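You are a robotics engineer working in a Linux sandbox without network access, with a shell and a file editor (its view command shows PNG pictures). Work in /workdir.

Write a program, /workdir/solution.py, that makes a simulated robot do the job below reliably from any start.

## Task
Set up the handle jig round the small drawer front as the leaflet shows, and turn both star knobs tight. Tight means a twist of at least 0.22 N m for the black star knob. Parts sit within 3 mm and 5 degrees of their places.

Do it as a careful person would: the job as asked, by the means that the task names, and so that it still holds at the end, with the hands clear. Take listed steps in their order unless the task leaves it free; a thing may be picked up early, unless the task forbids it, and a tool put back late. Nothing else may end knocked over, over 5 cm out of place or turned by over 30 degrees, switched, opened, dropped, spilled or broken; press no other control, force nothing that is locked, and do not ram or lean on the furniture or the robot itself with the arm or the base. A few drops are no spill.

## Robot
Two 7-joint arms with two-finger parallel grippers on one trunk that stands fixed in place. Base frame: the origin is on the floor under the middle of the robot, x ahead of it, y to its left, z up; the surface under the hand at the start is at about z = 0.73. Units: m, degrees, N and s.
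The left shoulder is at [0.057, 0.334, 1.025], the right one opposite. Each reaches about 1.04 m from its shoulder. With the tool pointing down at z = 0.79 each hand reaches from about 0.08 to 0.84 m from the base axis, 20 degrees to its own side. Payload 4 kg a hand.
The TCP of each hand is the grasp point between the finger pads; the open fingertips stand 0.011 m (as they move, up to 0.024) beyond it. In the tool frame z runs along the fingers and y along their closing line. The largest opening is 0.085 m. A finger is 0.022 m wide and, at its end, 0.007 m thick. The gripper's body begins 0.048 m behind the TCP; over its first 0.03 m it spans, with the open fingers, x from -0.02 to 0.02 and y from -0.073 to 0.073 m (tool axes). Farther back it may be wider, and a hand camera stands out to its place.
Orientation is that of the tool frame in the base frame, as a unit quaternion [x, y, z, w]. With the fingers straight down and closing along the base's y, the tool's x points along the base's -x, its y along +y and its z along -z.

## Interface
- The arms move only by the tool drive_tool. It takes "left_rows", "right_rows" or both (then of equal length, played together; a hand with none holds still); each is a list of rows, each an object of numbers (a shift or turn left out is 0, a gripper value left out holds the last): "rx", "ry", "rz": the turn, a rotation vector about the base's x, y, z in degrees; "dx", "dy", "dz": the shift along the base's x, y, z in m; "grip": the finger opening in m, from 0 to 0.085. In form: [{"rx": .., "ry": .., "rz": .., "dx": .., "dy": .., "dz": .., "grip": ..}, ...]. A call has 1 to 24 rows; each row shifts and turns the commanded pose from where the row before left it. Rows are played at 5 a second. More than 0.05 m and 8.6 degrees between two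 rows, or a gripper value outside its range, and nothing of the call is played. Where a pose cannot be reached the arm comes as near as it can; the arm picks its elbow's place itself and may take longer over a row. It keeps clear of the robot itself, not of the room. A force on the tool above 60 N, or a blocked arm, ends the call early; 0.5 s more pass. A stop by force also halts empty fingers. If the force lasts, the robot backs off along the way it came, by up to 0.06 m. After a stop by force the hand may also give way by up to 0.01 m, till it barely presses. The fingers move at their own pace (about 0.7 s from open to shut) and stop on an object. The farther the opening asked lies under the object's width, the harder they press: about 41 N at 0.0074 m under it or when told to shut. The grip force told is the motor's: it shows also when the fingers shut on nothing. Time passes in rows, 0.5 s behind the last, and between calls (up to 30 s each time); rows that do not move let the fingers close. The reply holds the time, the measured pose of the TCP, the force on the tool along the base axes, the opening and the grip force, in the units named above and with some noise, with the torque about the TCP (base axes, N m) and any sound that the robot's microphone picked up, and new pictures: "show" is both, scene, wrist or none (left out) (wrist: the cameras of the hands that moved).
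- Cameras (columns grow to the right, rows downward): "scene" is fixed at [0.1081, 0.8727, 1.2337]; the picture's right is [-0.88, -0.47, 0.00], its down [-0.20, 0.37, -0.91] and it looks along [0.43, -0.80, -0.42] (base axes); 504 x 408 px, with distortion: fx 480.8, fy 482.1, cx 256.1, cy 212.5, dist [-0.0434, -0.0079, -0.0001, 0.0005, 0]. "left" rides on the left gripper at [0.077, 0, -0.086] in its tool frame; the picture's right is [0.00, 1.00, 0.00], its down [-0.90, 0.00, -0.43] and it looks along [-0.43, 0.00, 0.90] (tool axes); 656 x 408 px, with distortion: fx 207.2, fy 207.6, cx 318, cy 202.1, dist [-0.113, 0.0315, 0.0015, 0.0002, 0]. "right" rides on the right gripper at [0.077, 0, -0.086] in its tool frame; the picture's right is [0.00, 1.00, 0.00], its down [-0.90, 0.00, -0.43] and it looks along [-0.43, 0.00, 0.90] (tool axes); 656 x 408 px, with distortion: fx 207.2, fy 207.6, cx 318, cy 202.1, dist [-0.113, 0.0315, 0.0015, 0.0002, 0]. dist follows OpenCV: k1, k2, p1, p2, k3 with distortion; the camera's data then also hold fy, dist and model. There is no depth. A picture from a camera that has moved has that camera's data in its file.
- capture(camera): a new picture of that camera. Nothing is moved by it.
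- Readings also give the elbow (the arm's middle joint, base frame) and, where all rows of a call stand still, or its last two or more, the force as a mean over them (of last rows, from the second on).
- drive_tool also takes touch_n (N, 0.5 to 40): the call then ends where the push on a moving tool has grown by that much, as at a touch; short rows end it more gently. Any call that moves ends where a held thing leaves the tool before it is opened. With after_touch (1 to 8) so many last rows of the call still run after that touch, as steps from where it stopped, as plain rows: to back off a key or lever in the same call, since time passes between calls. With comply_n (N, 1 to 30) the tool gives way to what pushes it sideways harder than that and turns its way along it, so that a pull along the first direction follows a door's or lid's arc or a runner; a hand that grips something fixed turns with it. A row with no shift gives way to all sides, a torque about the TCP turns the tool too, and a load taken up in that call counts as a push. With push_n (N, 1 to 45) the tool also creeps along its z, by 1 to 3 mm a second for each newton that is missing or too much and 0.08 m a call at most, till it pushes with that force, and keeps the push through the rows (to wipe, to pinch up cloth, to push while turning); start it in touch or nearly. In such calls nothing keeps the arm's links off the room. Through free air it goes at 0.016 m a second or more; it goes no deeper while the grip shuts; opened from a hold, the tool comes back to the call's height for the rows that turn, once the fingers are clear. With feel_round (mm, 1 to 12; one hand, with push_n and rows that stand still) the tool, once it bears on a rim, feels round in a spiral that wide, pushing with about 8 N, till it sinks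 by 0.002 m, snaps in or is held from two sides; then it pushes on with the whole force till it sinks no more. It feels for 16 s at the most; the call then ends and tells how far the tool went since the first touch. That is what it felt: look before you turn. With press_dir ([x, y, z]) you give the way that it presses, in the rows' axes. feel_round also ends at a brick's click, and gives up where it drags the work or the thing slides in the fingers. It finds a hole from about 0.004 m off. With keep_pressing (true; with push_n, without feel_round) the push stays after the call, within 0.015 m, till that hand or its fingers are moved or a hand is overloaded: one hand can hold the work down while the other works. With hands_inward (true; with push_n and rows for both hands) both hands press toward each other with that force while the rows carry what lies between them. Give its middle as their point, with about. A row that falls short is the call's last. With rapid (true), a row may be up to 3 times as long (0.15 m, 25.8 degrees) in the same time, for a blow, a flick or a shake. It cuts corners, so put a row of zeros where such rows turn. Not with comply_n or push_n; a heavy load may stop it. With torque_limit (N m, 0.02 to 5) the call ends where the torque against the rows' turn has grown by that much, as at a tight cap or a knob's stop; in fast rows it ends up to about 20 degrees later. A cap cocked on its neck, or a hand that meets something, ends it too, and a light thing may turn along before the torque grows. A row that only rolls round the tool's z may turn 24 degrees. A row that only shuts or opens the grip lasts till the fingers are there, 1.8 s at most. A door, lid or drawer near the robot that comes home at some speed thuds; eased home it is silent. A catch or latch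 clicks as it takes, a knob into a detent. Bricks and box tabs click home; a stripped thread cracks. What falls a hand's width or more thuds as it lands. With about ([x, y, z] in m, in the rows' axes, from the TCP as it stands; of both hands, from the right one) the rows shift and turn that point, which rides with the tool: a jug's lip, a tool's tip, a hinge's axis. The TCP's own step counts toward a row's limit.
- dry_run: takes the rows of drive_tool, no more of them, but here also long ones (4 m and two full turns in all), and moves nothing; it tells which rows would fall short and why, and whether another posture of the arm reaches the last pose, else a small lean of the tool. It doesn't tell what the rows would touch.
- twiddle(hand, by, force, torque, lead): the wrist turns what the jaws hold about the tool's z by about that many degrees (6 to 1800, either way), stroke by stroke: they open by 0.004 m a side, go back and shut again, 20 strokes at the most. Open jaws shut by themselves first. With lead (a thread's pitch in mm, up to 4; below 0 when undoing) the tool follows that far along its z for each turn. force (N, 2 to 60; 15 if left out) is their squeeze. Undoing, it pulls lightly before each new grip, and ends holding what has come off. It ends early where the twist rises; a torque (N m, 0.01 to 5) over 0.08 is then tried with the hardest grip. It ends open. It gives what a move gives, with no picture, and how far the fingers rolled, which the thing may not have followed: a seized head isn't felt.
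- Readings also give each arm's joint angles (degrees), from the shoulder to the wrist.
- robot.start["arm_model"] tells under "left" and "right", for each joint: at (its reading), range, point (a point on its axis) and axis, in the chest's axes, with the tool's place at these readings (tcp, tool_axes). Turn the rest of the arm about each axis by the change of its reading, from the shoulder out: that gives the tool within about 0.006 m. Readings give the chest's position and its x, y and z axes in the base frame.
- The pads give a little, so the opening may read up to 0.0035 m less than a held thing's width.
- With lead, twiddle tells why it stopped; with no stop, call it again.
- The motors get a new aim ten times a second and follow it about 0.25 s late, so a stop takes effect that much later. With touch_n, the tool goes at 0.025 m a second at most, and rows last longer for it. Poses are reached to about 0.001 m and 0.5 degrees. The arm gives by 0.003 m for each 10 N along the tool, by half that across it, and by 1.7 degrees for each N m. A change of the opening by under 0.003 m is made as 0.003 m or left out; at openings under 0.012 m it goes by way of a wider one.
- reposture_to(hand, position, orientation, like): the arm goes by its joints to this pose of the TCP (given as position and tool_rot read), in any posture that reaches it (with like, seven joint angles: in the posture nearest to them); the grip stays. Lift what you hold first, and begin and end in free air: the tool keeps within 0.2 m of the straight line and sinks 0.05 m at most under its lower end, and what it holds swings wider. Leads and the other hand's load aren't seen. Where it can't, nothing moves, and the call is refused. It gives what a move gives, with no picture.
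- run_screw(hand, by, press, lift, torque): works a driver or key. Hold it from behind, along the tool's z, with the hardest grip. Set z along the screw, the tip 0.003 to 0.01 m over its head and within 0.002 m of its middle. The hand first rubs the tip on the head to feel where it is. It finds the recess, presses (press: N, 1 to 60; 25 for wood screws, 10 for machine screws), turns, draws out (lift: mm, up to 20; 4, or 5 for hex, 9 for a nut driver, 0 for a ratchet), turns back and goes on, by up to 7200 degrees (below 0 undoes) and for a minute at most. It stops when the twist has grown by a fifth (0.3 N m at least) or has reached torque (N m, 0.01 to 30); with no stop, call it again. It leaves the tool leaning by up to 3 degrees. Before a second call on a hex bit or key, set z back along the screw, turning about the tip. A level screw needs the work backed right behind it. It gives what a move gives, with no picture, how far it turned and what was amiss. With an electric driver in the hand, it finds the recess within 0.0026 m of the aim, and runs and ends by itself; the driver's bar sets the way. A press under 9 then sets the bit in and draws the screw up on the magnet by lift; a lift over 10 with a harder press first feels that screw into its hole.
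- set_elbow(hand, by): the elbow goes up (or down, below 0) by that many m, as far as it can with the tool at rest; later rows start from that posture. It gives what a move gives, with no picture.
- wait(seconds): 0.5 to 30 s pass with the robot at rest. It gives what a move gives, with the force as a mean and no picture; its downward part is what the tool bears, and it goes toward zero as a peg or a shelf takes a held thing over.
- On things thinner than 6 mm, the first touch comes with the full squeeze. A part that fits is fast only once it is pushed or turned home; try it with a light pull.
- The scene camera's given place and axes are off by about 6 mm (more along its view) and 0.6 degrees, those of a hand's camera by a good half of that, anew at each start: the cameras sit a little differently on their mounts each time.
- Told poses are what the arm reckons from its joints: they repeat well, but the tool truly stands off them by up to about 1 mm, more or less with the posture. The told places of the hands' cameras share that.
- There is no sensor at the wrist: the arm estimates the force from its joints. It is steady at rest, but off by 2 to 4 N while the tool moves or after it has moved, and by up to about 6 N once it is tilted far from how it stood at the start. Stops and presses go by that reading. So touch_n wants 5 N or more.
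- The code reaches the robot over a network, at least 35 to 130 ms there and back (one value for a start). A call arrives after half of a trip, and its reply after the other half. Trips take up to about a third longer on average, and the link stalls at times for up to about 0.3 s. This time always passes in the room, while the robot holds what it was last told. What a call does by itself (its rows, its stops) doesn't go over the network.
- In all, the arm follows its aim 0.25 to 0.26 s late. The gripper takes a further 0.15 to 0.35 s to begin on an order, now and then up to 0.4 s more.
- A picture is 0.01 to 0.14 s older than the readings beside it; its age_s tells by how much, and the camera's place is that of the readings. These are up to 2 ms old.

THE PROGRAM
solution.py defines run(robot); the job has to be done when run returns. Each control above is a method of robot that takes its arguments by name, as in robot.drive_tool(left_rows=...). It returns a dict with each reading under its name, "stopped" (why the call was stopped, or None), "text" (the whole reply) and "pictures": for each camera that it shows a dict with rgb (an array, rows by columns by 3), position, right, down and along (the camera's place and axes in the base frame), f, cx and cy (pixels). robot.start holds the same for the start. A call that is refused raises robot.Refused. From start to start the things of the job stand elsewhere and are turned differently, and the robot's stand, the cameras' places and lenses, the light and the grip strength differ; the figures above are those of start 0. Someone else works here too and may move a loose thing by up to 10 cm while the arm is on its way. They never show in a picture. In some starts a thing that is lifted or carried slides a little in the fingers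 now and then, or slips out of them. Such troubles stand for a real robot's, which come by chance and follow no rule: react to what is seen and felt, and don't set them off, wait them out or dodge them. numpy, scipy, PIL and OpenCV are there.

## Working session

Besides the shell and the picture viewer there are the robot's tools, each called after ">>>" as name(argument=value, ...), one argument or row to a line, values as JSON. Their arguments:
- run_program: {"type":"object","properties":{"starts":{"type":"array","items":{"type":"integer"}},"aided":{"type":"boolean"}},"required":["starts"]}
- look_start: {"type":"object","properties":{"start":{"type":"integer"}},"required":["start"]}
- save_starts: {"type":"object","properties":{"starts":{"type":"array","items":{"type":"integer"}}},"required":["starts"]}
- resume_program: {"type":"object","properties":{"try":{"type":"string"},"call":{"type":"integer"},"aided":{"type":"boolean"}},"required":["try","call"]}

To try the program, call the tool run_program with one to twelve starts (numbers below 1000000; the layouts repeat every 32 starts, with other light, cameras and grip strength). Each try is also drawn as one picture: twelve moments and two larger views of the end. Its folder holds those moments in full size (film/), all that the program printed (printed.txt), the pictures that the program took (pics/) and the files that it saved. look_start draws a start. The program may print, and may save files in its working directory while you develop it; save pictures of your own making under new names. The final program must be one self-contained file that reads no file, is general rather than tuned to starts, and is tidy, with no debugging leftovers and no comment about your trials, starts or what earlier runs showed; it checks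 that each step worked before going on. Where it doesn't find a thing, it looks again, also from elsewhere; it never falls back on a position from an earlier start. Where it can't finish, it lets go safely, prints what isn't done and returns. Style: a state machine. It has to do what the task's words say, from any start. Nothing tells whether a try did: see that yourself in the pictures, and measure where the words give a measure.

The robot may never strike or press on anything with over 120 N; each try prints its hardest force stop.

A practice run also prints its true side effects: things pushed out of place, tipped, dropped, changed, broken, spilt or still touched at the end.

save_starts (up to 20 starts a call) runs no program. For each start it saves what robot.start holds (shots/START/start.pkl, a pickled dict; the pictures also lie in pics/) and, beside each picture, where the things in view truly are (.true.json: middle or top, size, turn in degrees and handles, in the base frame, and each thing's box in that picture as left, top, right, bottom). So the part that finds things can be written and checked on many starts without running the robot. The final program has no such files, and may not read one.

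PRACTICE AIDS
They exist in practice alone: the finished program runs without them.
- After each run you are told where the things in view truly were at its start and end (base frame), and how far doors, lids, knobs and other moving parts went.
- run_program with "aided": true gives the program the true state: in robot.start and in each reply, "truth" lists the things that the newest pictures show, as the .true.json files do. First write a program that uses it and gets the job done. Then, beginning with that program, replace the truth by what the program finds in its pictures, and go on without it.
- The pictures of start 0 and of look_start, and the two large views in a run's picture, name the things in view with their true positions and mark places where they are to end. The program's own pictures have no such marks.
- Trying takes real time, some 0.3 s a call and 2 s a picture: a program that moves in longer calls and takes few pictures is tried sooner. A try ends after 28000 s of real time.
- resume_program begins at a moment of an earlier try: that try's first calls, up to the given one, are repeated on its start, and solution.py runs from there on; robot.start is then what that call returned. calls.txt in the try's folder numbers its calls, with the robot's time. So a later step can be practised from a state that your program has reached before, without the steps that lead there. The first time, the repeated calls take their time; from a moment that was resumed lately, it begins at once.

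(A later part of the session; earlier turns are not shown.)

```bash
cd /workdir && cat src/30_fit.py src/40_find.py
```

```text
# ---------------------------------------------------------------------------------------------- fitting things to pictures

CONTRAST = np.array([[2.0, 0.0, 0.33], [-2.0, -1.5, 0.34], [0.0, 1.5, 0.33]], np.float32)


def hidden(eye, points, bodies):
    """Which points lie behind one of these bodies."""
    behind = np.zeros(len(points), bool)
    way = points - eye
    for body in bodies:
        share = np.clip(way @ (body.position - eye) / np.sum(way * way, axis=1), 0, 1)
        if np.any(np.linalg.norm(eye + share[:, None] * way - body.position, axis=1) < body.kind.radius):
            back = inverse(body.T)
            for prism in body.kind.prisms:
                behind |= prism.crossing(apply(back, eye), apply(back, points)) < 0.995
    return behind


def visible_edges(kind, T, view, others):
    """Edge points of a thing that a picture should show: points, outward directions, which are outline, which holes."""
    eye = apply(inverse(T), view.camera[:3, 3])
    point, tangent, first, second, hole = np.split(kind.edges, [3, 6, 9, 12], axis=1)
    hole, sight = hole[:, 0] > 0, unit(eye - point)
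    facing_first, facing_second = np.sum(sight * first, axis=1), np.sum(sight * second, axis=1)
    rim, shows_first, shows_second = tangent[:, 2] == 0, facing_first > 0, facing_second > 0
    outline = ~hole & (shows_first != shows_second)
    crease = ~hole & rim & (facing_first > 0.15) & (facing_second > 0.15) & (kind.material not in ('black', 'silver'))
    if kind.material == 'silver':
        # Bright steel mirrors the table in its sides: only the faces that look upward stand out.
        shows_first, shows_second = shows_first & (first @ T[2, :3] > 0.2), shows_second & (second @ T[2, :3] > 0.2)
        outline = ~hole & (shows_first != shows_second) & (rim | outline)
    chosen = np.flatnonzero(outline | crease | (hole & shows_first & (facing_first > 0.45)))
    seen, outline = np.ones(len(chosen), bool), outline[chosen]
    for number, prism in enumerate(kind.prisms if len(kind.prisms) > 1 else ()):
        share = np.where(kind.edge_owner[chosen] == number, np.inf, prism.crossing(eye, point[chosen]))
        seen &= share > 0.999
        outline &= np.isinf(share)
    world = apply(T, point[chosen])
    if len(chosen):
        seen &= view.sees(world) & ~hidden(view.camera[:3, 3], world, others)
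    chosen = chosen[seen]
    outward = unit(np.cross(sight[chosen], tangent[chosen]))
    away = np.where(shows_first[chosen, None], second[chosen], first[chosen])
    outward *= np.sign(np.sum(outward * away, axis=1))[:, None]
    return world[seen], tangent[chosen] @ T[:3, :3].T, outward @ T[:3, :3].T, outline[seen], hole[chosen]


class Trace:
    """The edges of a thing as found in one picture, searched for within some pixels of where they should be."""

    def __init__(self, kind, T, view, reach, others=()):
        self.view = view
        self.points, tangent, outward, self.outline, hole = visible_edges(kind, T, view, others)
        count, self.worth = len(self.points), np.where(self.outline, 1.0, 0.6)
        self.weight, self.miss, self.slope = np.zeros(count), np.zeros(count), np.zeros((count, 3))
        if count == 0:
            return
        pixel = view.project(self.points)
        motion = (view.project(self.points[:, None] + 1e-5 * np.eye(3)) - pixel[:, None]) / 1e-5
        normal = unit(np.einsum('ni,nij->nj', tangent, motion))[:, ::-1] * [1, -1]
        normal *= np.sign(np.einsum('ni,nij,nj->n', outward, motion, normal))[:, None]
        self.slope = np.einsum('nij,nj->ni', motion, normal)
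        offsets = np.arange(-reach - 3, reach + 3.1, 0.5)
        line = pixel[:, None] + offsets[:, None] * normal[:, None]
        beside = 0.7 * normal[:, None, ::-1] * [1, -1]
        colour = sum(sample(view.rgb, line + n * beside).astype(np.float32) for n in (-1, 0, 1)) / 3
        step = (colour[:, 4:] + colour[:, 3:-1] - colour[:, 1:-3] - colour[:, :-4]) / 2
        steepness = np.linalg.norm(step @ CONTRAST, axis=2)
        steepness = np.where(hole[:, None], np.maximum(-step.mean(axis=2), 0), steepness)
        contrast = (steepness / (colour[:, 2:-2].mean(axis=2) + 25))[:, 4:-4]
        own = sample(view.material[kind.material], line) / 255.0
        inside, outside = (own[:, :-12] + own[:, 2:-10]) / 2, (own[:, 10:-2] + own[:, 12:]) / 2
        quality = ramp(contrast, 0.015, 0.16) ** 0.7 * (0.25 + 0.75 * inside)
        quality *= np.where(self.outline[:, None], 1 - 0.6 * outside, 1) * (sample(view.clear, line)[:, 6:-6] > 250)
        before, here, after = steepness[:, 3:-5], steepness[:, 4:-4], steepness[:, 5:-3]
        quality *= (here >= before) & (here > after)
        merit = quality * (1 + contrast) * np.exp(-0.5 * (offsets[6:-6] / (0.8 * reach)) ** 2)
        best = np.arange(count), merit.argmax(axis=1)
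        bend = np.minimum(before[best] - 2 * here[best] + after[best], -1e-6)
        self.miss = offsets[6:-6][best[1]] + 0.25 * np.clip((before[best] - after[best]) / bend, -1, 1)
        self.weight = quality[best] * self.worth

    def jacobian(self, T):
        """How the misses answer to a shift of the thing and a turn about its middle."""
        return np.c_[self.slope, np.cross(self.points - T[:3, 3], self.slope)]


def robust(weight, miss, reach):
    return weight / (1 + (miss / (0.25 * reach)) ** 2) / (0.3 * reach) ** 2


def fit(kind, T, views, slack, others=(), reaches=(6, 4, 3, 2, 2), axes=np.eye(3)):
    """The pose near T that suits the pictures best. slack: how far it may be off (mm and degrees, along axes)."""
    frame = np.kron(np.eye(2), axes)
    stiffness = frame @ np.diag((np.asarray(slack) * np.repeat([MM, np.pi / 180], 3)) ** -2.0) @ frame.T
    moved = np.zeros(6)
    for reach in reaches:
        traces = [Trace(kind, T, view, reach, others) for view in views]
        jacobian = np.vstack([trace.jacobian(T) for trace in traces])
        miss, weight = (np.concatenate([getattr(trace, name) for trace in traces]) for name in ('miss', 'weight'))
        step = np.zeros(6)
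        for _ in range(4):
            weighted = jacobian.T * robust(weight, miss - jacobian @ step, reach)
            step = np.linalg.solve(weighted @ jacobian + stiffness, weighted @ miss - stiffness @ moved)
        moved += step
        T = pose(T[:3, 3] + step[:3], spin(step[3:]) @ T[:3, :3])
    return T


def edge_match(kind, T, views, others=()):
    """The share of a thing's edges that the pictures bear out."""
    traces = [Trace(kind, T, view, 2, others) for view in views]
    found = sum(np.sum(np.minimum(2 * trace.weight, trace.worth) * np.exp(-0.5 * (trace.miss / 0.8) ** 2)) for trace in traces)
    return found / (sum(trace.worth.sum() for trace in traces) + 10)


def area_match(kind, T, views, others=()):
    """How well a thing's own colour fills its shape in the pictures, and keeps out of the rim round it (-1..1)."""
    inside, outside = [], []
    for view in views:
        shapes = [apply(T, prism.corners) for prism in kind.prisms]
        if kind.material == 'silver':
            shapes = [corners[np.argsort(corners[:, 2])[len(corners) // 2:]] for corners in shapes]
        shapes = [view.project(corners) for corners in shapes]
        low = np.clip(np.vstack(shapes).min(axis=0) - 5, 0, view.rgb.shape[1::-1]).astype(int)
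        high = np.clip(np.vstack(shapes).max(axis=0) + 6, 0, view.rgb.shape[1::-1]).astype(int)
        if np.any(high <= low):
            continue
        window = slice(low[1], high[1]), slice(low[0], high[0])
        own, clear = view.material[kind.material][window], view.clear[window].copy()
        covered = np.zeros_like(clear)
        for shape in shapes:
            fill_hull(covered, shape - low)
        inside.append(own[(covered > 0) & (clear > 0)])
        outside.append(own[(cv2.dilate(covered, np.ones((7, 7))) > covered) & (clear > 0)])
    inside, outside = (np.concatenate([*values, np.zeros(5)]).mean() / 255 for values in (inside, outside))
    return inside - outside


def calibrate(hand, base, views, others=()):
    """Fits the base's pose and the way that a hand's camera sits on its mount. Returns the pose as that hand sees it."""
    stiffness = np.diag(np.r_[0.02, 0.02, 0.0005, 0.001, 0.001, 0.1, np.full(3, 0.005), np.full(3, 0.01)] ** -2.0)
    moved = np.zeros(12)
    for reach in (10, 8, 6, 4, 3, 2, 2, 2):
        traces = [Trace(BASE, base, view, reach, others) for view in views]
        step = np.zeros(12)
        wobbles = [np.zeros(3) for _ in traces]
        for _ in range(4):
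            matrix, vector, parts = stiffness.copy(), -stiffness @ moved, []
            for trace, wobble in zip(traces, wobbles):
                camera = trace.view.camera
                turned = np.c_[trace.slope, np.cross(trace.points - camera[:3, 3], trace.slope)]
                jacobian = np.c_[trace.jacobian(base), -turned @ np.kron(np.eye(2), camera[:3, :3])]
                weight = robust(trace.weight, trace.miss - jacobian @ step - trace.slope @ wobble, reach)
                # The arm stands a little off its told pose, differently in each posture.
                absorb = np.linalg.solve(trace.slope.T * weight @ trace.slope + np.eye(3) / 0.0003 ** 2, trace.slope.T * weight)
                weighted = jacobian.T * weight - jacobian.T * weight @ trace.slope @ absorb
                matrix, vector = matrix + weighted @ jacobian, vector + weighted @ trace.miss
                parts.append((absorb, trace.miss, jacobian))
            step = np.linalg.solve(matrix, vector)
            wobbles = [absorb @ (miss - jacobian @ step) for absorb, miss, jacobian in parts]
        moved += step
        base = pose(base[:3, 3] + step[:3], spin(step[3:6]) @ base[:3, :3])
        hand.mount = hand.mount @ pose(step[6:9], spin(step[9:]))
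    hand.calibrated = True
    return base


# ---------------------------------------------------------------------------------------------- finding things

TABLE_Z, TALL = 0.730, 1.5
CELL = 0.002
MAP_ORIGIN, MAP_SHAPE = np.array([0.16, -0.68]), (440, 680)
ROBOT_SIDE = 56
SURE, LIKELY = 0.6, 0.42


def lay_out(views, pictures, z):
    """Lays one grey picture of each view on the map at a height: their mean (0..1), with near, steep views counting most."""
    total, weights = np.zeros((2, *MAP_SHAPE), np.float32)
    for view, picture in zip(views, pictures):
        eye = view.camera[:3, 3]
        low, high = (np.clip((eye[:2] + way * (eye[2] - z) - MAP_ORIGIN) // (4 * CELL), 0, np.array(MAP_SHAPE) // 4).astype(int)
                     for way in (-1.5, 1.5))
        x, y = np.meshgrid(*[MAP_ORIGIN[n] + CELL * (4 * np.arange(low[n], high[n]) + 1.5) for n in (0, 1)], indexing='ij')
        points = np.dstack([x, y, np.full_like(x, z)])
        distance = np.linalg.norm(points - eye, axis=-1)
        pixels, weight = (cv2.resize(coarse.astype(np.float32), None, fx=4, fy=4) for coarse in
                          (view.project(points), ramp((eye[2] - z) / distance, 0.55, 1) / distance ** 2))
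        window = slice(4 * low[0], 4 * high[0]), slice(4 * low[1], 4 * high[1])
        weights[window] += weight * sample(view.clear, pixels)
        total[window] += weight * sample(np.minimum(picture, view.clear), pixels)
    return total / (weights + 300)


def footprint(kind, T, origin=MAP_ORIGIN, shape=MAP_SHAPE):
    covered = np.zeros(shape, np.uint8)
    for prism in kind.prisms:
        fill_hull(covered, ((apply(T, prism.corners)[:, :2] - origin) / CELL)[:, ::-1])
    return covered


def grown(mask, cells):
    return cv2.dilate(mask, cv2.getStructuringElement(cv2.MORPH_ELLIPSE, (2 * cells + 1,) * 2))


def resting(kind, place, heading, rest, support):
    T = pose(rotation=euler(heading, rest))
    return shifted(T, np.r_[place[:2], support - kind.bottom(T)])


def levelled(kind, T):
    """A pose turned into one in which the thing lies still by itself, if it is near enough to one."""
    for rest in (*kind.rests, *(180 - rest for rest in kind.rests if kind.flips)):
        upward = euler(0, rest)[2] * (np.sign(T[2, 0]) * -1 if rest % 180 and kind.fold in (2, 4) else 1)
        if rest % 180 and kind.fold in (0, 5):
            upward = np.r_[unit(T[2, :2]) * np.sin(np.radians(rest)), np.cos(np.radians(rest))]
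        if angle_between(T[:3, :3] @ upward, UP) < (2 if kind.long else 5):
            return pose(T[:3, 3], spin(np.cross(T[:3, :3] @ upward, UP)) @ T[:3, :3])
    return T


def settled(kind, T):
    """A pose made level, and put down on the table or its perch, where it is near enough to that to be so."""
    T = levelled(kind, T)
    height = kind.bottom(T) - TABLE_Z
    support = min((0, kind.perch * (T[2, 2] > 0.999)), key=lambda support: abs(height - support))
    return shifted(T, (support - height) * UP) if height < 0 or abs(height - support) < 0.0028 else T


def sightings(kind, rest, support, views, taken):
    """Where the map of a thing's colour best shows its shape, if it rests in that way at that height: rough bodies."""
    level = support + 1.6 * resting(kind, (0, 0), 0, rest, 0)[2, 3]
    plan = lay_out(views, [view.material[kind.material] for view in views], level) * (taken == 0)
    half = int(kind.radius / CELL) + 5
    span = 180 if rest else 360 / max(kind.fold, 2) if kind.fold else 1
    best, best_heading = np.zeros((2, *MAP_SHAPE), np.float32)
    for heading in np.linspace(0, span, int(np.ceil(span / np.clip(np.degrees(0.006 / kind.radius), 3, 20))), endpoint=False):
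        inner = footprint(kind, pose(rotation=euler(heading, rest)), -half * CELL, (2 * half + 1,) * 2).astype(np.float32)
        ring = grown(inner, 4) - grown(inner, 1)
        answer = cv2.filter2D(plan, -1, inner / inner.sum() - 0.8 * ring / ring.sum(), borderType=cv2.BORDER_CONSTANT)
        best_heading[answer > best] = heading
        best = np.maximum(best, answer)
    while best.max() > 0.12:
        cell = np.unravel_index(best.argmax(), MAP_SHAPE)
        T = resting(kind, MAP_ORIGIN + CELL * np.array(cell), best_heading[cell], rest, support)
        yield Body(kind, T, best[cell])
        best[grown(footprint(kind, T), 3) > 0] = 0


def best_views(views, point, count):
    near = sorted((view for view in views if view.sees(point)[0]), key=lambda view: np.linalg.norm(view.camera[:3, 3] - point))
    return near[:count]


def likeness(kind, T, views, others):
    return 0.7 * edge_match(kind, T, views, others) + 0.3 * area_match(kind, T, views, others)


def merit(kind, T, views, others):
    """How well a pose suits the pictures, less a share if it sinks into the table or other things, or floats above them."""
    height, points = kind.bottom(T) - TABLE_Z, apply(T, kind.points)
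    near = [body for body in others if np.linalg.norm(body.position - T[:3, 3]) < body.kind.radius + kind.radius + 0.01]
    gaps = [body.distance(points).min() for body in near]
    sunk = -min([height] + [gap for gap, body in zip(gaps, near) if kind.long or body.kind is not RACK])
    floats = min([height, abs(height - kind.perch)] + gaps)
    return likeness(kind, T, views, others) - 0.3 * ramp(sunk, 0.002, 0.008) - 0.3 * ramp(floats, 0.003, 0.009)


def identify(kind, rough, views, others):
    """Fits a thing near a rough pose, trying it either way up or either way round. Returns the best as a body."""
    views, best = best_views(views, rough[:3, 3], 6), Body(kind, rough)
    guesses = [rough]
    if rough[2, 2] < 0.9:
        guesses = [pose(rough[:3, 3], euler(turn) @ rough[:3, :3]) for turn in ((0, 180) if kind.long else range(0, 360, 30))]
    elif 180 in kind.rests:
        guesses.append(rough @ pose(rotation=euler(0, 180)))
    for guess in guesses if views else ():
        T = fit(kind, guess, views, [8, 8, 1.5, 1, 1, 15], others)
        score = merit(kind, T, views, others) if kind.depth else likeness(kind, T, views, others)
        if score > best.score:
            best = Body(kind, settled(kind, T), score)
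    return best


def tumbles(kind, rough):
    """Poses at the place of a rough one that are tilted in every way."""
    most = 180 if 180 in kind.rests else 90
    if kind.long:
        turns = [euler(roll=end) @ euler(0, side) for end in range(-18, 19, 9) for side in np.arange(-most, most, 22.5)]
    else:
        turns = [euler(bearing, tilt) @ euler(turn) for tilt in range(0, most + 1, 30)
                 for bearing in np.linspace(0, 360, max(1, round(12 * np.sin(np.radians(tilt)))), endpoint=False)
                 for turn in np.arange(0, 360 / kind.fold if kind.fold else 1, 36)]
    return [rough @ pose(rotation=turn) for turn in turns]


def identify_tumbled(kind, rough, views, others):
    """Fits a thing near a rough pose, however it may lean. Returns the best as a body."""
    views, poses = best_views(views, rough[:3, 3], 6), tumbles(kind, rough)
    if len(views) < 2:
        return Body(kind, rough)
    for seen_in, reaches, keep in ((views[:3], (10 if kind.long else 7, 5, 3), 6), (views, (5, 4, 3, 2, 2), 1)):
        poses = [fit(kind, T, seen_in, [6, 6, 6, 12, 12, 12], others, reaches) for T in poses]
        poses = sorted(poses, key=lambda T: -merit(kind, T, seen_in, others))[:keep]
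    leans = levelled(kind, poses[0]) is poses[0]
    return Body(kind, settled(kind, poses[0]), merit(kind, poses[0], views, others) - 0.06 * leans)


def overlap(body, other):
    """Whether the core of one body lies inside another."""
    core = np.outer([-0.3, 0, 0.3], [0, body.kind.size[1], 0]) + 0.1 * body.kind.size[2] * UP
    core = apply(inverse(other.T) @ body.T, core)
    return any(prism.distance(core).min() < 0 for prism in other.kind.prisms)


def best_of(candidates, count, known, least_score):
    """Up to so many of the candidates that show best and do not lie in each other or in known bodies."""
    found = []
    for body in sorted(candidates, key=lambda body: -body.score):
        if body.score > least_score and len(found) < count and not any(overlap(body, other) for other in known + found):
            found.append(body)
    return found


def in_sight(views, point, ground):
    """The views in which nothing tall stands before a point."""
    def blocked(eye):
        line = np.linspace(point, eye, 40)[4:]
        cells = np.clip((line[line[:, 2] < TABLE_Z + 0.15, :2] - MAP_ORIGIN) / CELL, 0, np.array(MAP_SHAPE) - 1).astype(int)
        return np.sum(ground[cells[:, 0], cells[:, 1]] == TALL) > 1
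    return [view for view in views if not blocked(view.camera[:3, 3])]


class Search:
    """The search for things of one kind besides those that are known. ground: the map of what else stands about."""

    def __init__(self, kind, views, known, ground):
        self.kind, self.views, self.known, self.ground = kind, views, known, ground
        self.taken = np.zeros(MAP_SHAPE, np.uint8)
        self.taken[:ROBOT_SIDE - 5] = 1
        for body in known:
            if body.kind.material == kind.material or (body.kind is RACK and kind.material == 'beech'):
                self.taken |= grown(footprint(body.kind, body.T), 1)

    def stands_free(self, body):
        inner = footprint(body.kind, body.T)
        around = self.ground[grown(inner, 7) > grown(inner, 3)]
        return np.mean(around < TABLE_Z + MM) > 0.45 and np.mean(self.ground[inner > 0] == TALL) < 0.4

    def spots(self, rest, support, count):
        found = islice(sightings(self.kind, rest, TABLE_Z + support, self.views, self.taken), 30)
        return list(islice(filter(self.stands_free, found), count))

    def examine(self, method, T):
        return method(self.kind, T, in_sight(self.views, T[:3, 3], self.ground), self.known)

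    def resting(self, count):
        """Candidates that lie level, on the table or on other things; the search ends once enough are sure."""
        kind, candidates = self.kind, []
        levels = [{kind.perch, 0}] + [{height * MM} for height in (24, 12, 42, 55) if kind.depth]
        for supports, rest in product(levels, [rest for rest in kind.rests if rest != 180]):
            if len(best_of(candidates, count, self.known, SURE)) < count:
                candidates += [self.examine(identify, rough.T) for support in supports for rough in self.spots(rest, support, count + 3)]
        return candidates

    def tumbled(self, count):
        """Candidates that may lean on other things in any way."""
        places = []
        for rough in sorted((rough for support in np.arange(0, 0.066, 0.008) for rough in self.spots(0, support, count + 2)),
                            key=lambda rough: -rough.score):
            if all(np.linalg.norm((rough.T - T)[:2, 3]) > 0.015 or abs((rough.T - T)[2, 3]) > 0.012 for T in places):
                places.append(rough.T)
        found = [self.examine(identify_tumbled, T) for T in places[:count + 3]]
        return [body for body in found if body.score > LIKELY and self.stands_free(body)]


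def find_base(views):
    """The base, as well as it can be told before the cameras are calibrated; None if it is not seen."""
    spots = islice(sightings(BASE, 0, TABLE_Z, views, np.zeros(MAP_SHAPE)), 1)
    guesses = [rough.T @ pose(rotation=euler(turn)) for rough in spots for turn in (0, 180)]
    near = best_views(views, guesses[0][:3, 3], 8) if guesses else []
    scores = [np.mean([likeness(BASE, fit(BASE, T, [view], [8, 8, 3, 1, 1, 3], reaches=(10, 6, 4, 2)), [view], ()) for view in near])
              for T in guesses if near]
    return Body(BASE, guesses[int(np.argmax(scores))], max(scores)) if scores and max(scores) > 0.5 else None


def fit_held(kind, T, view, slack):
    """The pose of a part between the fingers, and how well it shows. slack: mm across the pads and along the fingers."""
    loose = kind is KNOB
    T = fit(kind, T, [view], [slack[0], 2 if loose else 0.7, slack[1], 0.3, 0.3, 8 if loose else 1], axes=view.tool[:3, :3])
    return T, likeness(kind, T, [view], ())


def explained(view, bodies):
    """255 where a picture shows the table, deep shadow or one of these bodies."""
    known = np.zeros(view.rgb.shape[:2], np.uint8)
    for body in bodies:
        for prism in body.kind.prisms:
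            corners = apply(inverse(view.camera) @ body.T, prism.corners)
            if corners[:, 2].min() > 0.01:
                fill_hull(known, view.pixels(corners), 255)
    return np.maximum(np.maximum(grown(known, 3), view.material['table']), view.material['shadow'])


def ground_map(views, bodies):
    """How high the things other than these bodies may stand on the table: the lowest level seen to be empty."""
    empty = [explained(view, bodies) for view in views]
    height = np.full(MAP_SHAPE, TALL, np.float32)
    for z in TABLE_Z + np.array([100, 80, 66, 54, 44, 36, 28, 20, 12]) * MM:
        height[lay_out(views, empty, z) > 0.1] = z
    height[lay_out(views, empty, TABLE_Z + 0.004) > 0.35] = TABLE_Z
    height = cv2.morphologyEx(height, cv2.MORPH_OPEN, np.ones((3, 3)))
    unseen = cv2.morphologyEx((height == TALL).astype(np.uint8), cv2.MORPH_CLOSE, np.ones((13, 13)))
    # Only what is broad, as a wall or the leaflet, is taken to be tall.
    height[unseen > 0] = TABLE_Z + 0.12
    height[cv2.morphologyEx(unseen, cv2.MORPH_OPEN, np.ones((35, 35))) > 0] = TALL
    height[:ROBOT_SIDE] = TABLE_Z
    return height
```

```bash
cd /workdir && cat src/45_bench.py src/50_hand.py; cat dev/hook.py; cat dev/why.py dev/rr.py dev/ed.py
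```

```text
# ---------------------------------------------------------------------------------------------- what is known of the bench

class Bench:
    """The base with what sits in it, the fixtures, the loose parts and the height of everything else."""

    def __init__(self, base):
        self.base, self.slots = base, leaflet()
        self.fixtures, self.loose = [], []
        self.ground = np.full(MAP_SHAPE, TABLE_Z, np.float32)

    def jig(self):
        studs = [Body(STUD, self.base.T @ pose([0, y * MM, 0.0335])) for y in STUDS]
        return [self.base] + studs + [Body(slot.kind, self.base.T @ slot.seen) for slot in self.slots if slot.seen is not None]

    def bodies(self, without=None):
        return [body for body in self.jig() + self.fixtures + self.loose if body is not without]

    def open_slots(self):
        """The empty places of the leaflet's next step."""
        empty = [slot for slot in self.slots if slot.seen is None]
        return [slot for slot in empty if slot.step == empty[0].step]

    def missing(self, kind):
        wanted = sum(slot.kind is kind and slot.seen is None for slot in self.slots) + (kind in (RACK, STAND))
        return wanted - sum(body.kind is kind for body in self.loose + self.fixtures)

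    def admit(self, candidates, least_score):
        """Takes the best candidates for loose parts, whatever their kinds."""
        for body in sorted(candidates, key=lambda body: -body.score):
            least = max(least_score, 0.5) if body.kind.material == 'beech' else least_score
            self.loose += best_of([body], self.missing(body.kind), self.bodies(), least)

    def survey(self, views):
        """Finds the fixtures and every part that is not yet in the jig: first those that lie plainly, then the rest."""
        self.loose, candidates = [], []
        for kinds in ([RACK], [BAR, FRONT, FENCE], [STAND], [KNOB, SPACER, DOG, WASHER, SILVER_BUSH, BLACK_BUSH]):
            kinds = [kind for kind in kinds if self.missing(kind)]
            self.ground = ground_map(views, self.bodies()) if kinds else self.ground
            for kind in kinds:
                search = Search(kind, views, self.bodies(), self.ground)
                if kind.depth:
                    found = search.resting(self.missing(kind))
                    self.admit(found, SURE)
                    candidates += found
                else:
                    self.fixtures += self.under_fence(kind) or best_of(search.resting(1), 1, [self.base] + self.loose, LIKELY)
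        self.ground = ground_map(views, self.bodies())
        for kind in {slot.kind for slot in self.slots if self.missing(slot.kind)}:
            candidates += Search(kind, views, self.bodies(), self.ground).tumbled(self.missing(kind))
        self.admit(candidates, LIKELY)
        for body in self.loose:
            if body.score < 0.72:
                leaning = identify_tumbled(body.kind, body.T, in_sight(views, body.position, self.ground), self.bodies(without=body))
                if leaning.score > body.score + 0.04:
                    body.T, body.score = leaning.T, leaning.score
        self.ground = ground_map(views, self.bodies())

    def under_fence(self, kind):
        """The stand, if the fence sits in it and hides it."""
        return [Body(STAND, shifted(body.T, -0.011 * UP), 1) for body in self.loose
                if kind is STAND and body.kind is FENCE and body.upright and 0.002 < FENCE.bottom(body.T) - TABLE_Z < 0.007]

    def on_jig(self, body):
        return np.any(footprint(body.kind, body.T) & self.plate()) and body.position[2] > TABLE_Z + 0.02

    def plate(self):
        return footprint(BASE, self.base.T)

    def refit(self, body, views, also=()):
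        """Fits a body's place and heading anew."""
        slack = [3, 3, 0.2, 0.05, 0.05, 1 if body.kind.long else 8]
        body.T = fit(body.kind, body.T, views, slack, self.bodies(without=body) + list(also))

    def refresh(self, view, part):
        """Measures a part and its neighbours in a close picture. False if one of them is no longer there."""
        eye = view.camera[:3, 3]
        for body in [self.base] + self.fixtures + self.loose:
            others = self.bodies(without=body)
            if body not in self.loose:
                if np.linalg.norm(body.position - part.position) < body.kind.radius + 0.04:
                    self.refit(body, [view])
            elif body is part or (np.linalg.norm(body.position - part.position) < body.kind.radius + 0.12
                                  and view.sees(apply(body.T, body.kind.corners)).mean() > 0.7
                                  and not hidden(eye, body.position[None], others)[0]):
                self.refit(body, [view])
                body.score = likeness(body.kind, body.T, [view], others)
                if body.score < (0.33 if body is part else 0.15):
                    return False
        return True

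    def locate(self, slot, view, held):
        """Where a slot is, as measured in one picture."""
        self.refit(self.base, [view], [held])
        place = self.base.T @ shifted(slot.local, slot.aim)
        if slot.step == 7:
            bar = next(body for body in self.jig() if body.kind is BAR)
            others = [body for body in self.jig() if body.kind is not BAR] + [held]
            bar = fit(BAR, bar.T, [view], [0.7, 0.7, 0.2, 0.05, 0.05, 0.2], others, reaches=(3, 2, 2))
            place[:2, 3] = apply(bar, slot.local[:3, 3] * [1, 1, 0])[:2]
        return place

    def measure(self, kind, local, views):
        """The pose of a part that should sit at a place of the jig, both in the base's frame, and how well it shows."""
        others = [body for body in self.bodies() if np.linalg.norm(body.position - apply(self.base.T, local[:3, 3])) > 0.007
                  or body.kind is not kind]
        guesses = [self.base.T @ local @ pose(rotation=euler(turn)) for turn in (range(0, 72, 12) if kind is KNOB else [0])]
        poses = [fit(kind, T, views, [2, 2, 1.5, 1, 1, 5], others, reaches=(5, 3, 2, 2)) for T in guesses]
        return max(((inverse(self.base.T) @ T, likeness(kind, T, views, others)) for T in poses), key=lambda pair: pair[1])

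    def confirm(self, slot, views, least_score):
        """Whether the pictures show a part sitting in a slot as it should; if so, it is noted there."""
        seen, score = self.measure(slot.kind, slot.local, views)
        if score > least_score and slot.fits(seen):
            slot.seen = seen
        return slot.seen is not None

    def take(self, body):
        """Forgets a part that has been picked up; whatever it lay on stays."""
        self.loose.remove(body)
        covered = footprint(body.kind, body.T) > self.plate()
        underside = apply(body.T, body.kind.corners)[:, 2].max() - body.kind.size[2]
        if underside > TABLE_Z + 0.007:
            self.ground[covered] = np.maximum(self.ground[covered], underside)

    def relief(self, without=None):
        height = cv2.resize(self.ground, None, fx=2, fy=2, interpolation=cv2.INTER_NEAREST)
        shapes = [apply(body.T, prism.corners) for body in self.bodies(without) for prism in body.kind.prisms]
        drawn = np.zeros_like(height)
        for corners in sorted(shapes, key=lambda corners: corners[:, 2].max()):
            fill_hull(drawn, ((corners[:, :2] - MAP_ORIGIN) / MM + 0.5)[:, ::-1], corners[:, 2].max())
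        return Relief(np.maximum(height, drawn))


class Relief:
    """The height of everything on the table, mm by mm, and the same spread sideways by 3, 6 and 12 mm."""

    def __init__(self, height):
        self.maps = [height]
        for cells in (3, 3, 6):
            self.maps.append(grown(self.maps[-1], cells))

    def intrusion(self, poses, points):
        """How deep points that ride with each pose sink into each of the maps at most: [pose, map]."""
        world = carried(poses, points)
        x, y = (np.clip((world[..., n] - MAP_ORIGIN[n]) / MM + 1, 0, self.maps[0].shape[n] - 1).astype(int) for n in (0, 1))
        return np.stack([(height[x, y] - world[..., 2]).max(axis=1) for height in self.maps], axis=1)

    def free_spots(self, radius, count):
        """The roomiest places on the table that both hands reach well."""
        room = cv2.distanceTransform((self.maps[0] < TABLE_Z + 0.002).astype(np.uint8), cv2.DIST_L2, 5) * MM
        x, y = (MAP_ORIGIN[n] + MM * index for n, index in enumerate(np.indices(room.shape, sparse=True)))
        merit = np.minimum(room, radius + 0.07) - 0.1 * np.hypot(x - 0.42, y)
        merit[(room < radius + 0.015) | (x < 0.31 + radius) | (x > 0.55) | (np.abs(y) > 0.25)] = -1
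        spots = []
        while len(spots) < count and merit.max() > -1:
            spots.append(MAP_ORIGIN + MM * np.array(np.unravel_index(merit.argmax(), merit.shape)))
            merit[np.hypot(x - spots[-1][0], y - spots[-1][1]) < 0.05] = -1
        return spots


# ---------------------------------------------------------------------------------------------- arms

UPPER_ARM, FOREARM, WRIST_TO_TCP = 0.421, 0.314, 0.3095
ELBOW_REACH = {'left': 0.6, 'right': 0.46}
OPEN = 0.085
TWIST, THREAD_PITCH = 0.35, 1.25


def wrist_of(T):
    return T[..., :3, 3] - WRIST_TO_TCP * T[..., :3, 2]


class Hand:
    """One arm: its readings and the moves that it makes.

    aim: the pose that the tool has been told to hold; balked: tool poses at which it has failed;
    mount: the correction to its camera's pose; offset: what brings its readings into line with the other arm's.
    """

    def __init__(self, robot, name):
        self.robot, self.name = robot, name
        self.side = 1 if name == 'left' else -1
        self.shoulder = np.array([0.06, 0.33 * self.side, 1.025])
        self.home = tool_pose([0.38, 0.36 * self.side, 1.02], 90 * self.side)
        self.mount, self.offset, self.calibrated, self.table_colour = np.eye(4), np.zeros(3), False, None
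        self.reply, self.balked = robot.start, []
        self.aim = self.tool

    def reading(self, name):
        return np.array(self.reply[f'{self.name}_{name}'], float)

    @property
    def tool(self):
        return pose(self.reading('position') + self.offset, Rotation.from_quat(self.reading('tool_rot')).as_matrix())

    @property
    def gap(self):
        return float(self.reading('finger_gap'))

    def forearm(self, T):
        """The way that the forearm points at tool poses, with the elbow as high as it goes."""
        span = wrist_of(T) - self.shoulder
        length, line = np.linalg.norm(span, axis=-1, keepdims=True), unit(span)
        cosine = np.clip((length ** 2 + FOREARM ** 2 - UPPER_ARM ** 2) / (2 * length * FOREARM), -1, 1)
        return line * cosine - unit(UP - line * line[..., 2:]) * np.sqrt(1 - cosine ** 2)

    def roll(self, T):
        """How far the wrist is rolled from its stop (0..360) at tool poses."""
        hinge = np.cross(self.forearm(T), T[..., :3, 2])
        return self.side * np.degrees(np.arctan2(-np.sum(hinge * T[..., :3, 0], -1), np.sum(hinge * T[..., :3, 1], -1))) % 360

    def elbow_room(self, T):
        """How much farther out to the side the raised elbow may go at tool poses."""
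        return ELBOW_REACH[self.name] - self.side * (wrist_of(T) - FOREARM * self.forearm(T))[..., 1]

    def ease(self, T):
        """Above zero where the arm reaches a tool pose, clear of the other at its home; one or more if in comfort."""
        length = np.linalg.norm(wrist_of(T) - self.shoulder, axis=-1)
        bend, roll = angle_between(self.forearm(T), T[..., :3, 2]), self.roll(T)
        apart = np.minimum(*(np.linalg.norm(point[..., :2] - self.home[:2, 3] * [1, -1], axis=-1)
                             for point in (T[..., :3, 3], wrist_of(T))))
        return np.min([(0.729 - length) / 0.03, (length - 0.27) / 0.03, (bend - 16) / 15, (112 - bend) / 10,
                       (roll - 18) / 20, (342 - roll) / 20, (apart - 0.22) / 0.05, (self.elbow_room(T) - 0.04) / 0.03], axis=0)

    def line(self, start, end, step):
        """Tool poses from one pose to another, turning the way round that keeps the wrist off its stop."""
        first, last = tool_angles(start), tool_angles(end)
        short = (last[2] - first[2] + 180) % 360 - 180
        ways = []
        for turn in (short, short - 360 * np.sign(short)):
            change = np.r_[(last - first)[:2], turn]
            count = int(max(1, np.ceil(np.linalg.norm(end[:3, 3] - start[:3, 3]) / step),
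                            np.ceil((np.linalg.norm(change[:2]) + abs(turn)) / 7.0)))
            share = np.arange(count + 1)[:, None] / count
            lean, yaw = (Rotation.from_rotvec((first + share * change) * part, degrees=True) for part in (1 - UP, UP))
            way = np.tile(np.eye(4), (count + 1, 1, 1))
            way[:, :3, 3] = start[:3, 3] + share * (end[:3, 3] - start[:3, 3])
            way[:, :3, :3] = (lean * yaw).as_matrix() @ FINGERS_DOWN
            if np.abs(np.diff(self.roll(way))).max() < 180:
                return list(way[1:])
            ways.append(way)
        return list(ways[0][1:])

    def lines(self, stops, step):
        return [T for start, end in zip(stops, stops[1:]) if not np.allclose(start, end, atol=1e-5)
                for T in self.line(start, end, step)]

    def call(self, control, **arguments):
        self.reply = getattr(self.robot, control)(hand=self.name, **arguments)
        self.aim = self.tool

    def drive(self, way, grip=None, **options):
        """Plays tool poses as the rows of one call. False if it was stopped or fell short."""
        rows = []
        for last, T in zip([self.aim, *way], way):
            turn = Rotation.from_matrix(T[:3, :3] @ last[:3, :3].T).as_rotvec(degrees=True)
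            row = dict(zip(('dx', 'dy', 'dz', 'rx', 'ry', 'rz'), np.r_[T[:3, 3] - last[:3, 3], turn].tolist()))
            rows.append(row if grip is None else dict(row, grip=float(grip)))
        self.reply = self.robot.drive_tool(**{f'{self.name}_rows': rows}, **options)
        tool, end = self.tool, way[-1]
        arrived = not self.reply['stopped'] and np.linalg.norm((tool - end)[:3, 3]) < 0.006 and turn_between(tool, end) < 3
        # The tool trembles round its aim, so one reading says little about where the aim truly is.
        self.aim = between(end, tool, 0.2) if arrived and 'push_n' not in options else tool
        return arrived

    def move(self, *stops, step=0.04, **options):
        """Goes through poses along straight lines, minding the elbow on the way. False if it did not get there."""
        way = self.lines([self.aim, *stops], step) or [self.aim]
        while way:
            leaning = np.cumsum([angle_between(a[:3, 2], b[:3, 2]) + 0.2 * turn_between(a, b) for a, b in zip([self.aim, *way], way)])
            safe = max(self.elbow_swing(), 0) + 0.005 * leaning < self.elbow_room(np.array(way))
            count = int(np.clip(np.sum(np.cumprod(safe | (leaning < 3))), 2, 24))
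            stretch, way = way[:count], way[count:]
            if not self.drive(stretch, **options):
                return False
            if leaning[len(stretch) - 1] > 3 and self.elbow_swing() > np.clip(self.elbow_room(self.tool) - 0.075, 0.02, 0.08):
                self.call('set_elbow', by=0.2)
        return True

    def elbow_swing(self):
        """How far the elbow has swung out to the side from its highest place, toward where it could meet the room."""
        return self.side * self.reading('elbow')[1] + self.elbow_room(self.tool) - ELBOW_REACH[self.name]

    def rise(self, height, step=0.015, **options):
        return self.move(shifted(self.aim, height * UP), step=step, **options)

    def set_fingers(self, gap):
        self.drive([self.aim] * 2, grip=gap)

    def screw(self):
        """Turns a knob clockwise for a while. True once it resists with the twist that counts as tight."""
        self.call('twiddle', by=900, force=15, torque=TWIST, lead=THREAD_PITCH)
        return 'rose to the torque' in self.reply['text']

    def look(self):
        self.drive([self.aim], show='wrist')
        return View(self.reply['pictures'][self.name], self, shifted(self.tool, -self.offset), self.gap)

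    def reposture(self, T):
        """Goes to a pose by the joints, with the elbow up and the wrist unflipped."""
        self.call('reposture_to', position=T[:3, 3].tolist(), orientation=Rotation.from_matrix(T[:3, :3]).as_quat().tolist(),
                  like=[0, 25, 0, 95, 0, 60, 90])


# ======== DEV HOOK ========
import pickle, zlib, base64, time as _time, traceback, builtins
np.set_printoptions(precision=1, suppress=True, linewidth=200)
_KINDS = {k.name: k for k in globals().values() if isinstance(k, Kind)}
_LOG = None
def log(*a):
    builtins.print(*a, file=_LOG, flush=True)
def print(*a):
    builtins.print(f'[{_R.n}]', *a); log('!!', *a)
def fmt(T):
    e = Rotation.from_matrix(T[:3, :3]).as_euler('ZYX', degrees=True)
    return f'{T[:3, 3] * 1e3} {e}'
def rel(a, b):
    return f'{(a[:3, 3] - b[:3, 3]) * 1e3} {Rotation.from_matrix(a[:3, :3] @ b[:3, :3].T).as_rotvec(degrees=True)}'
class Wrap:
    def __init__(s, robot, n=0):
        s.r, s.n, s.start, s.Refused, s.pics, s.truth = robot, n, robot.start, robot.Refused, [], None
    def __getattr__(s, name):
        f = getattr(s.r, name)
        def call(**a):
            try: r = f(**a)
            except Exception as e:
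                log('  REFUSED', name, str(e)[:300]); raise
            s.n += 1
            h = a.get('hand') or ('left' if 'left_rows' in a else 'right')
            opts = {k: v for k, v in a.items() if not k.endswith('rows') and k not in ('hand', 'like', 'position', 'orientation')}
            n = len(a.get(h + '_rows', []))
            T = pose(r[h + '_position'], Rotation.from_quat(r[h + '_tool_rot']).as_matrix())
            extra = [l for l in r['text'].split('\n') if any(w in l for w in ('short', 'sound', 'felt', 'twist', 'rolled', 'left the', 'reach'))]
            log(f'  {s.n} t{r["t"]:.0f} {h[0]} {name if name != "drive_tool" else n} {opts or ""} {T[:3, 3] * 1e3} {tool_angles(T)} F{np.array(r[h + "_contact_force"])} g{r[h + "_finger_gap"] * 1e3:.1f} E{(np.array(r[h + "_elbow"]) * 1e3).astype(int)}', r['stopped'] or '', ' / '.join(extra)[:400])
            if r.get('truth'): s.truth = r['truth']
            for cam, p in (r.get('pictures') or {}).items():
                s.pics.append(dict(n=s.n, hand=cam, tool=pose(r[cam + '_position'], Rotation.from_quat(r[cam + '_tool_rot']).as_matrix()), gap=r[cam + '_finger_gap'], pic={k: v for k, v in p.items() if k != 'rgb'}, truth=r.get('truth')))
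            return r
        return call
def dump(J):
    b = J.bench
    d = dict(hands=[(h.mount, h.calibrated, h.table_colour) for h in J.hands], offsets=[h.offset for h in J.hands], surveys=J.surveys, setbacks=J.setbacks)
    if b: d.update(base=b.base.T, seen=[s.seen for s in b.slots], fixtures=[(x.kind.name, x.T) for x in b.fixtures], loose=[(x.kind.name, x.T, x.score) for x in b.loose], ground=b.ground)
    return zlib.compress(pickle.dumps(d))
def undump(J, z):
    d = pickle.loads(zlib.decompress(z))
    for h, x in zip(J.hands, d['hands']): h.mount, h.calibrated, h.table_colour = x
    for h, x in zip(J.hands, d.get('offsets', [])): h.offset = x; h.aim = h.tool
    J.surveys, J.setbacks = d['surveys'], d['setbacks']
    if 'base' in d:
        b = J.bench = Bench(Body(BASE, d['base'])); b.ground = d['ground']
        for s, x in zip(b.slots, d['seen']): s.seen = x
        b.fixtures = [Body(_KINDS[n], T) for n, T in d['fixtures']]; b.loose = [Body(_KINDS[n], T, sc) for n, T, sc in d['loose']]
def _spy(owner, name, show):
    f = getattr(owner, name) if owner else globals()[name]
    def g(*a, **k):
        r = f(*a, **k)
        try: log('   >', name, show(r, *a, **k))
        except Exception as e: log('   >', name, 'spy failed', e)
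        return r
    setattr(owner, name, g) if owner else globals().__setitem__(name, g)
_spy(None, 'fit_held', lambda r, kind, T, *a, **k: f'{kind.name} {r[1]:.2f} moved {rel(r[0], T)} at {fmt(r[0])}')
_spy(Bench, 'refresh', lambda r, b, view, part: f'{r} {part.score:.2f} {fmt(part.T)}')
_spy(Bench, 'locate', lambda r, b, slot, *a: f'{fmt(r)}')
_spy(Bench, 'measure', lambda r, b, kind, local, *a: f'{kind.name} {r[1]:.2f} off {rel(r[0], local)}')
_spy(None, 'plan_route', lambda r, *a: 'NONE' if r is None else f'{len(r)} z{r[1][2, 3] * 1e3:.0f}')
RESUME = None
STOP = lambda J, name: J.setbacks - _INJ['n'] > 7
_INJ = dict(p=0.0, n=0, at=None, kinds=None, done={}, most=1)
_rng = np.random.default_rng()
_drive, _set = Hand.drive, Job.close_on
def _close_on(J, hold):
    ok = _set(J, hold); name = hold.body.kind.name; _INJ['at'] = None
    if ok and J.held is None and _rng.random() < _INJ['p'] and (not _INJ['kinds'] or name in _INJ['kinds']) and _INJ['done'].get(name, 0) < _INJ['most']:
        _INJ['at'] = int(_rng.integers(2, 20)); _INJ['name'] = name
    return ok
def _drive2(hand, way, grip=None, **o):
    J = _INJ['J']
    if _INJ['at'] is not None and J.held is not None and hand is J.hand and grip is None and 'show' not in o and _INJ['state'] in ('grasp', 'carry'):
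        if _INJ['at'] < len(way) or (_INJ['state'] == 'carry' and len(way) < 24 and _rng.random() < 0.7):
            k = _INJ['at'] if _INJ['at'] < len(way) else int(_rng.integers(0, len(way))); _INJ['at'] = None; _INJ['n'] += 1
            _INJ['done'][_INJ['name']] = _INJ['done'].get(_INJ['name'], 0) + 1
            k = max(k - 2, 0)
            if k: _drive(hand, way[:k], **o)
            _drive(hand, way[k:k + 4], grip=min(hand.gap + 0.012, 0.085)); log('!! INJECTED', _INJ['name'], hand.tool[:3, 3] * 1e3)
            _drive(hand, [shifted(hand.aim, 0.03 * UP)] * 2); _drive(hand, [hand.aim] * 2, grip=0.0)
            return False
        _INJ['at'] -= len(way)
    return _drive(hand, way, grip, **o)
Hand.drive, Job.close_on = _drive2, _close_on
def run(robot):
    global _LOG, _R
    _LOG = open('log.txt', 'w'); _R = Wrap(robot, RESUME[0] if RESUME else 0)
    J = Job(_R); _INJ['J'] = J; state = J.wake; states = {}; t0 = _time.time()
    if RESUME:
        undump(J, base64.b85decode(RESUME[2])); state = getattr(J, RESUME[1])
    try:
        while state:
            name = _INJ['state'] = state.__name__
            if name in ('choose', 'tighten', 'survey', 'inspect'): states[_R.n, name] = dump(J)
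            log(f'== {name} @{_R.n} {_time.time() - t0:.0f}s')
            if STOP and STOP(J, name): break
            state = J.step(state)
            if name == 'survey' and J.bench:
                for x in [J.bench.base] + J.bench.fixtures + J.bench.loose: log('    ', x.kind.name, f'{x.score:.2f}', fmt(x.T))
            if name in ('choose', 'approach') and J.plan:
                p = J.plan
                while p:
                    h = p.hold; log(f'   plan {h.hand.name} {h.body.kind.name} cost {p.cost:.2f} pick {h.pick[:3, 3] * 1e3} {tool_angles(h.pick)} open {h.width * 1e3:.0f}/{h.opening * 1e3:.0f} goal {fmt(p.goal)} slot {p.slot is not None} drop {p.drop * 1e3:.1f}'); p = p.then
    except Exception:
        builtins.print(traceback.format_exc()[-1500:]); log(traceback.format_exc())
    builtins.print(f'{_R.n} calls, {len(_R.pics)} pics, {_time.time() - t0:.0f}s')
    pickle.dump(dict(states=states, pics=_R.pics), open('dev.pkl', 'wb'))
exec(open('/workdir/dev/rr.py').read())
exec(open('/workdir/dev/plansim.py').read().split('\n',1)[1].split("if __name__")[0])
def state(run,call):
    J=loadrun(run,call)
    for h in J.hands: settool(h,h.home)
    return J
def whyroute(hand,end,relief,points):
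    start=hand.aim
    for detour in range(4):
      for height in (0,0.85,0.92,0.99):
        first, last = (shifted(T, max(height - T[2, 3], 0) * UP) for T in (start, end))
        way = np.array([first] + hand.lines([first, *detours(hand, first, last)[detour], last], 0.012))
        I=relief.intrusion(way,points); e=hand.ease(way); k=I[:,2].argmax()
        w=carried(way[k:k+1],points)[0]; x,y=(np.clip((w[:,n]-MAP_ORIGIN[n])/MM+1,0,relief.maps[0].shape[n]-1).astype(int) for n in (0,1)); j=(relief.maps[2][x,y]-w[:,2]).argmax()
        print(detour,height,'ease',e.min().round(2),way[e.argmin(),:3,3].round(2),'intr',I[:,2].max().round(3),'at',way[k,:3,3].round(2),'pt',points[j].round(3),w[j].round(3))
def showhand(J,T,gap,name='o'):
    im=heightim(J.bench.relief().maps[0]); w=apply(T,hand_points(gap))
    for p in w: cv2.circle(im,tuple(((p[:2]-MAP_ORIGIN)/MM)[::-1].astype(int).tolist()),1,(255,0,255),-1)
    cv2.imwrite(f'/workdir/v/{name}.png',im[::-1,::-1,::-1])
exec(open('/workdir/dev/ds.py').read())
import zlib
_KINDS = {k.name: k for k in list(globals().values()) if isinstance(k, Kind)}
def fmt(T):
    return f'{np.round(T[:3, 3] * 1e3,1)} {np.round(Rotation.from_matrix(T[:3, :3]).as_euler("ZYX", degrees=True),1)}'
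def loadrun(run, call):
    D=pickle.load(open(f'/workdir/runs/{run}/dev.pkl','rb')); k=[k for k in D['states'] if k[0]<=call][-1]
    d=pickle.loads(zlib.decompress(D['states'][k])); J=Job(Stub); J.D=D; J.run_name=run
    for h, x in zip(J.hands, d['hands']): h.mount, h.calibrated, h.table_colour = x
    for h, x in zip(J.hands, d.get('offsets', [])): h.offset = x
    if 'base' in d:
        b = J.bench = Bench(Body(BASE, d['base'])); b.ground = d['ground']
        for s, x in zip(b.slots, d['seen']): s.seen = x
        b.fixtures = [Body(_KINDS[n], T) for n, T in d['fixtures']]; b.loose = [Body(_KINDS[n], T, sc) for n, T, sc in d['loose']]
    return J
def views(J,a,b):
    out=[]; files=sorted(glob.glob(f'/workdir/runs/{J.run_name}/pics/*t.png'),key=lambda f:int(f.split('/')[-1].split('_')[0]))[-len(J.D['pics']):]
    for p,f in zip(J.D['pics'],files):
        if a<=p['n']<=b:
            assert p['hand'] in f
            pic=dict(p['pic']); pic['rgb']=cv2.imread(f)[...,::-1]
            v=View(pic,J.hands[p['hand']=='right'],p['tool'],p['gap']); v.n=p['n']; v.truth=p['truth']; out.append(v)
    return out
def heightim(R):
    g=np.clip((R-TABLE_Z)/0.12,0,1); im=cv2.applyColorMap((g*255).astype(np.uint8),cv2.COLORMAP_TURBO)[...,::-1].copy(); im[R>1.4]=255
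    return im
def sub(path, old, new):
    path='/workdir/'+path; s=open(path).read(); assert s.count(old)==1,(path,old,s.count(old)); open(path,'w').write(s.replace(old,new))
def between(path,a,b,new):
    path='/workdir/'+path; s=open(path).read(); i=s.index(a); j=s.index(b,i) if b else len(s); open(path,'w').write(s[:i]+new+s[j:])
G,K,V,T,F,B,H,P,J=['src/'+n+'.py' for n in '10_geometry 15_kit 20_view 30_fit 40_find 45_bench 50_hand 60_plan 70_job'.split()]
```

```bash
cd /workdir && ls runs | tr '\n' ' ' | cut -c1-1500; echo; grep -H "not where they were" runs/01[5-9]*/log.txt runs/02*/log.txt | cut -c1-120; cat dev/restsim.py; head -30 dev/plansim.py
```

```text
002_start1 004_start0 005_start0 006_start0 007_start0 007_start1 007_start32 008_start32 009_start32 010_start32 011_start0 011_start11 011_start12 011_start14 011_start18 011_start19 011_start2 011_start20 011_start27 011_start31 011_start4 011_start5 012_start1 013_start1 014_start1 014_start2 014_start4 015_start4 016_start1 017_start3 017_start5 017_start6 017_start7 017_start8 017_start9 018_start10 018_start13 018_start15 018_start16 018_start17 018_start19 019_start15 020_start19 021_start11 021_start16 021_start20 021_start21 021_start22 021_start23 021_start24 021_start25 021_start26 021_start28 021_start29 021_start30 

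runs/017_start6/log.txt:!! Things round the brass dog are not where they were.
runs/018_start16/log.txt:!! Things round the brass dog are not where they were.
runs/018_start17/log.txt:!! Things round the brass dog are not where they were.
runs/021_start11/log.txt:!! Things round the brass dog are not where they were.
runs/021_start20/log.txt:!! Things round the spacer block are not where they were.
runs/021_start22/log.txt:!! Things round the brass dog are not where they were.
runs/021_start23/log.txt:!! Things round the brass dog are not where they were.
runs/021_start25/log.txt:!! Things round the brass dog are not where they were.
runs/021_start29/log.txt:!! Things round the brass dog are not where they were.
runs/021_start30/log.txt:!! Things round the brass dog are not where they were.
exec(open('/workdir/dev/plansim.py').read().split("if __name__")[0])
rng=np.random.default_rng(int(sys.argv[1]))
cases=[(DOG,180),(DOG,83),(FENCE,180),(FENCE,90),(FRONT,90),(SPACER,90),(SILVER_BUSH,180),(SILVER_BUSH,90),(KNOB,180),(KNOB,90),(KNOB,35),(WASHER,0)]
for kind,rest in cases[int(sys.argv[1])%2::2]:
  for trial in range(int(sys.argv[2])):
    s=int(rng.choice([0,11,12,14,18])); J=Job(Stub); J.bench=b=loadbench(s); t0=time.time()
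    for h in J.hands: settool(h,h.home)
    last=[x for x in b.slots if x.kind is kind][-1]
    for x in b.slots:
        if x.step<=last.step and x is not last:
            x.seen=x.local; b.loose.remove(next(y for y in b.loose if y.kind is x.kind))
    body=next(y for y in b.loose if y.kind is kind); b.loose.remove(body); R=b.relief().maps[0]
    while True:
        body.T=resting(kind,np.array([rng.uniform(.4,.8),rng.uniform(-.33,.36)]),rng.uniform(0,360),rest,TABLE_Z)
        if R[::2,::2][grown(footprint(kind,body.T),2)>0].max()<TABLE_Z+.001: break
    b.loose.append(body); out=[]; where=(body.position*1e3).astype(int)[:2]
    while last.seen is None and len(out)<4:
        if J.choose()!=J.approach: out.append('FAIL'); break
        out.append(simplan(J,b))
    print(kind.name,rest,s,where,f'{time.time()-t0:.0f}s',' | '.join(out),flush=True)
exec(open('/workdir/dev/ds.py').read())
def settool(h,T,gap=.085): h.reply={h.name+'_position':T[:3,3],h.name+'_tool_rot':Rotation.from_matrix(T[:3,:3]).as_quat(),h.name+'_finger_gap':gap}; h.aim=T
def simplan(J,b):
    p=J.plan; h=J.hand; k=J.kind; f=lambda r:'NONE' if r is None else ('h' if len(r)>3 else '')
    settool(J.other(h),J.other(h).home)
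    r=plan_route(h,shifted(p.hold.pick,LOOK_HEIGHT*UP),b.relief(),hand_points(p.hold.opening))
    b.take(p.hold.body); settool(h,shifted(p.hold.pick,.03*UP)); txt=f"{k.name.split()[-1][:4]}:{h.name[0]}{lean_of(p.hold.pick):.0f}{f(r)}"
    if p.then:
        seat=p.goal@p.hold.grasp; r=plan_route(h,seat,b.relief(),np.vstack([hand_points(p.hold.width),apply(inverse(p.hold.grasp),k.points)])); settool(h,seat@STAND_OFF)
        r3=plan_route(h,h.home,b.relief(),hand_points(.085)); settool(h,h.home)
        txt+=f" w{p.hold.width*1e3:.0f} meet{(p.goal[:3,3]*1e3).astype(int)} {lean_of(seat):.0f}{f(r)}{f(r3)}"; p=p.then; h=p.hold.hand
        r=plan_route(h,p.hold.pick@STAND_OFF,b.relief(),hand_points(p.hold.opening)); settool(h,p.hold.pick); txt+=f"/{lean_of(p.hold.pick):.0f}{f(r)}"
    held=inverse(p.hold.grasp); seat=p.goal@p.hold.grasp
    r2=plan_route(h,shifted(seat,((p.slot.travel if p.slot else 0)+.01)*UP),b.relief(),np.vstack([hand_points(k.width),apply(held,k.points)]))
    settool(h,shifted(seat,.07*UP))
    if p.slot: p.slot.seen=p.slot.local
    else: b.loose.append(Body(k,p.goal))
    return txt+f"{'' if p.slot else '~'} {p.cost:.1f}{' d%.0f'%(p.drop*1e3) if p.drop>0 else ''}{f(r2).upper()}"
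if __name__=='__main__':
  for s in eval(sys.argv[1]):
    J=Job(Stub); J.bench=b=loadbench(s); out=[]; t0=time.time()
    for h in J.hands: settool(h,h.home)
    while b.open_slots() and len(out)<22:
        st=J.choose()
        if st!=J.approach: out.append('FAIL'); break
        out.append(simplan(J,b))
    print(s,round(time.time()-t0),' | '.join(out),flush=True)
```

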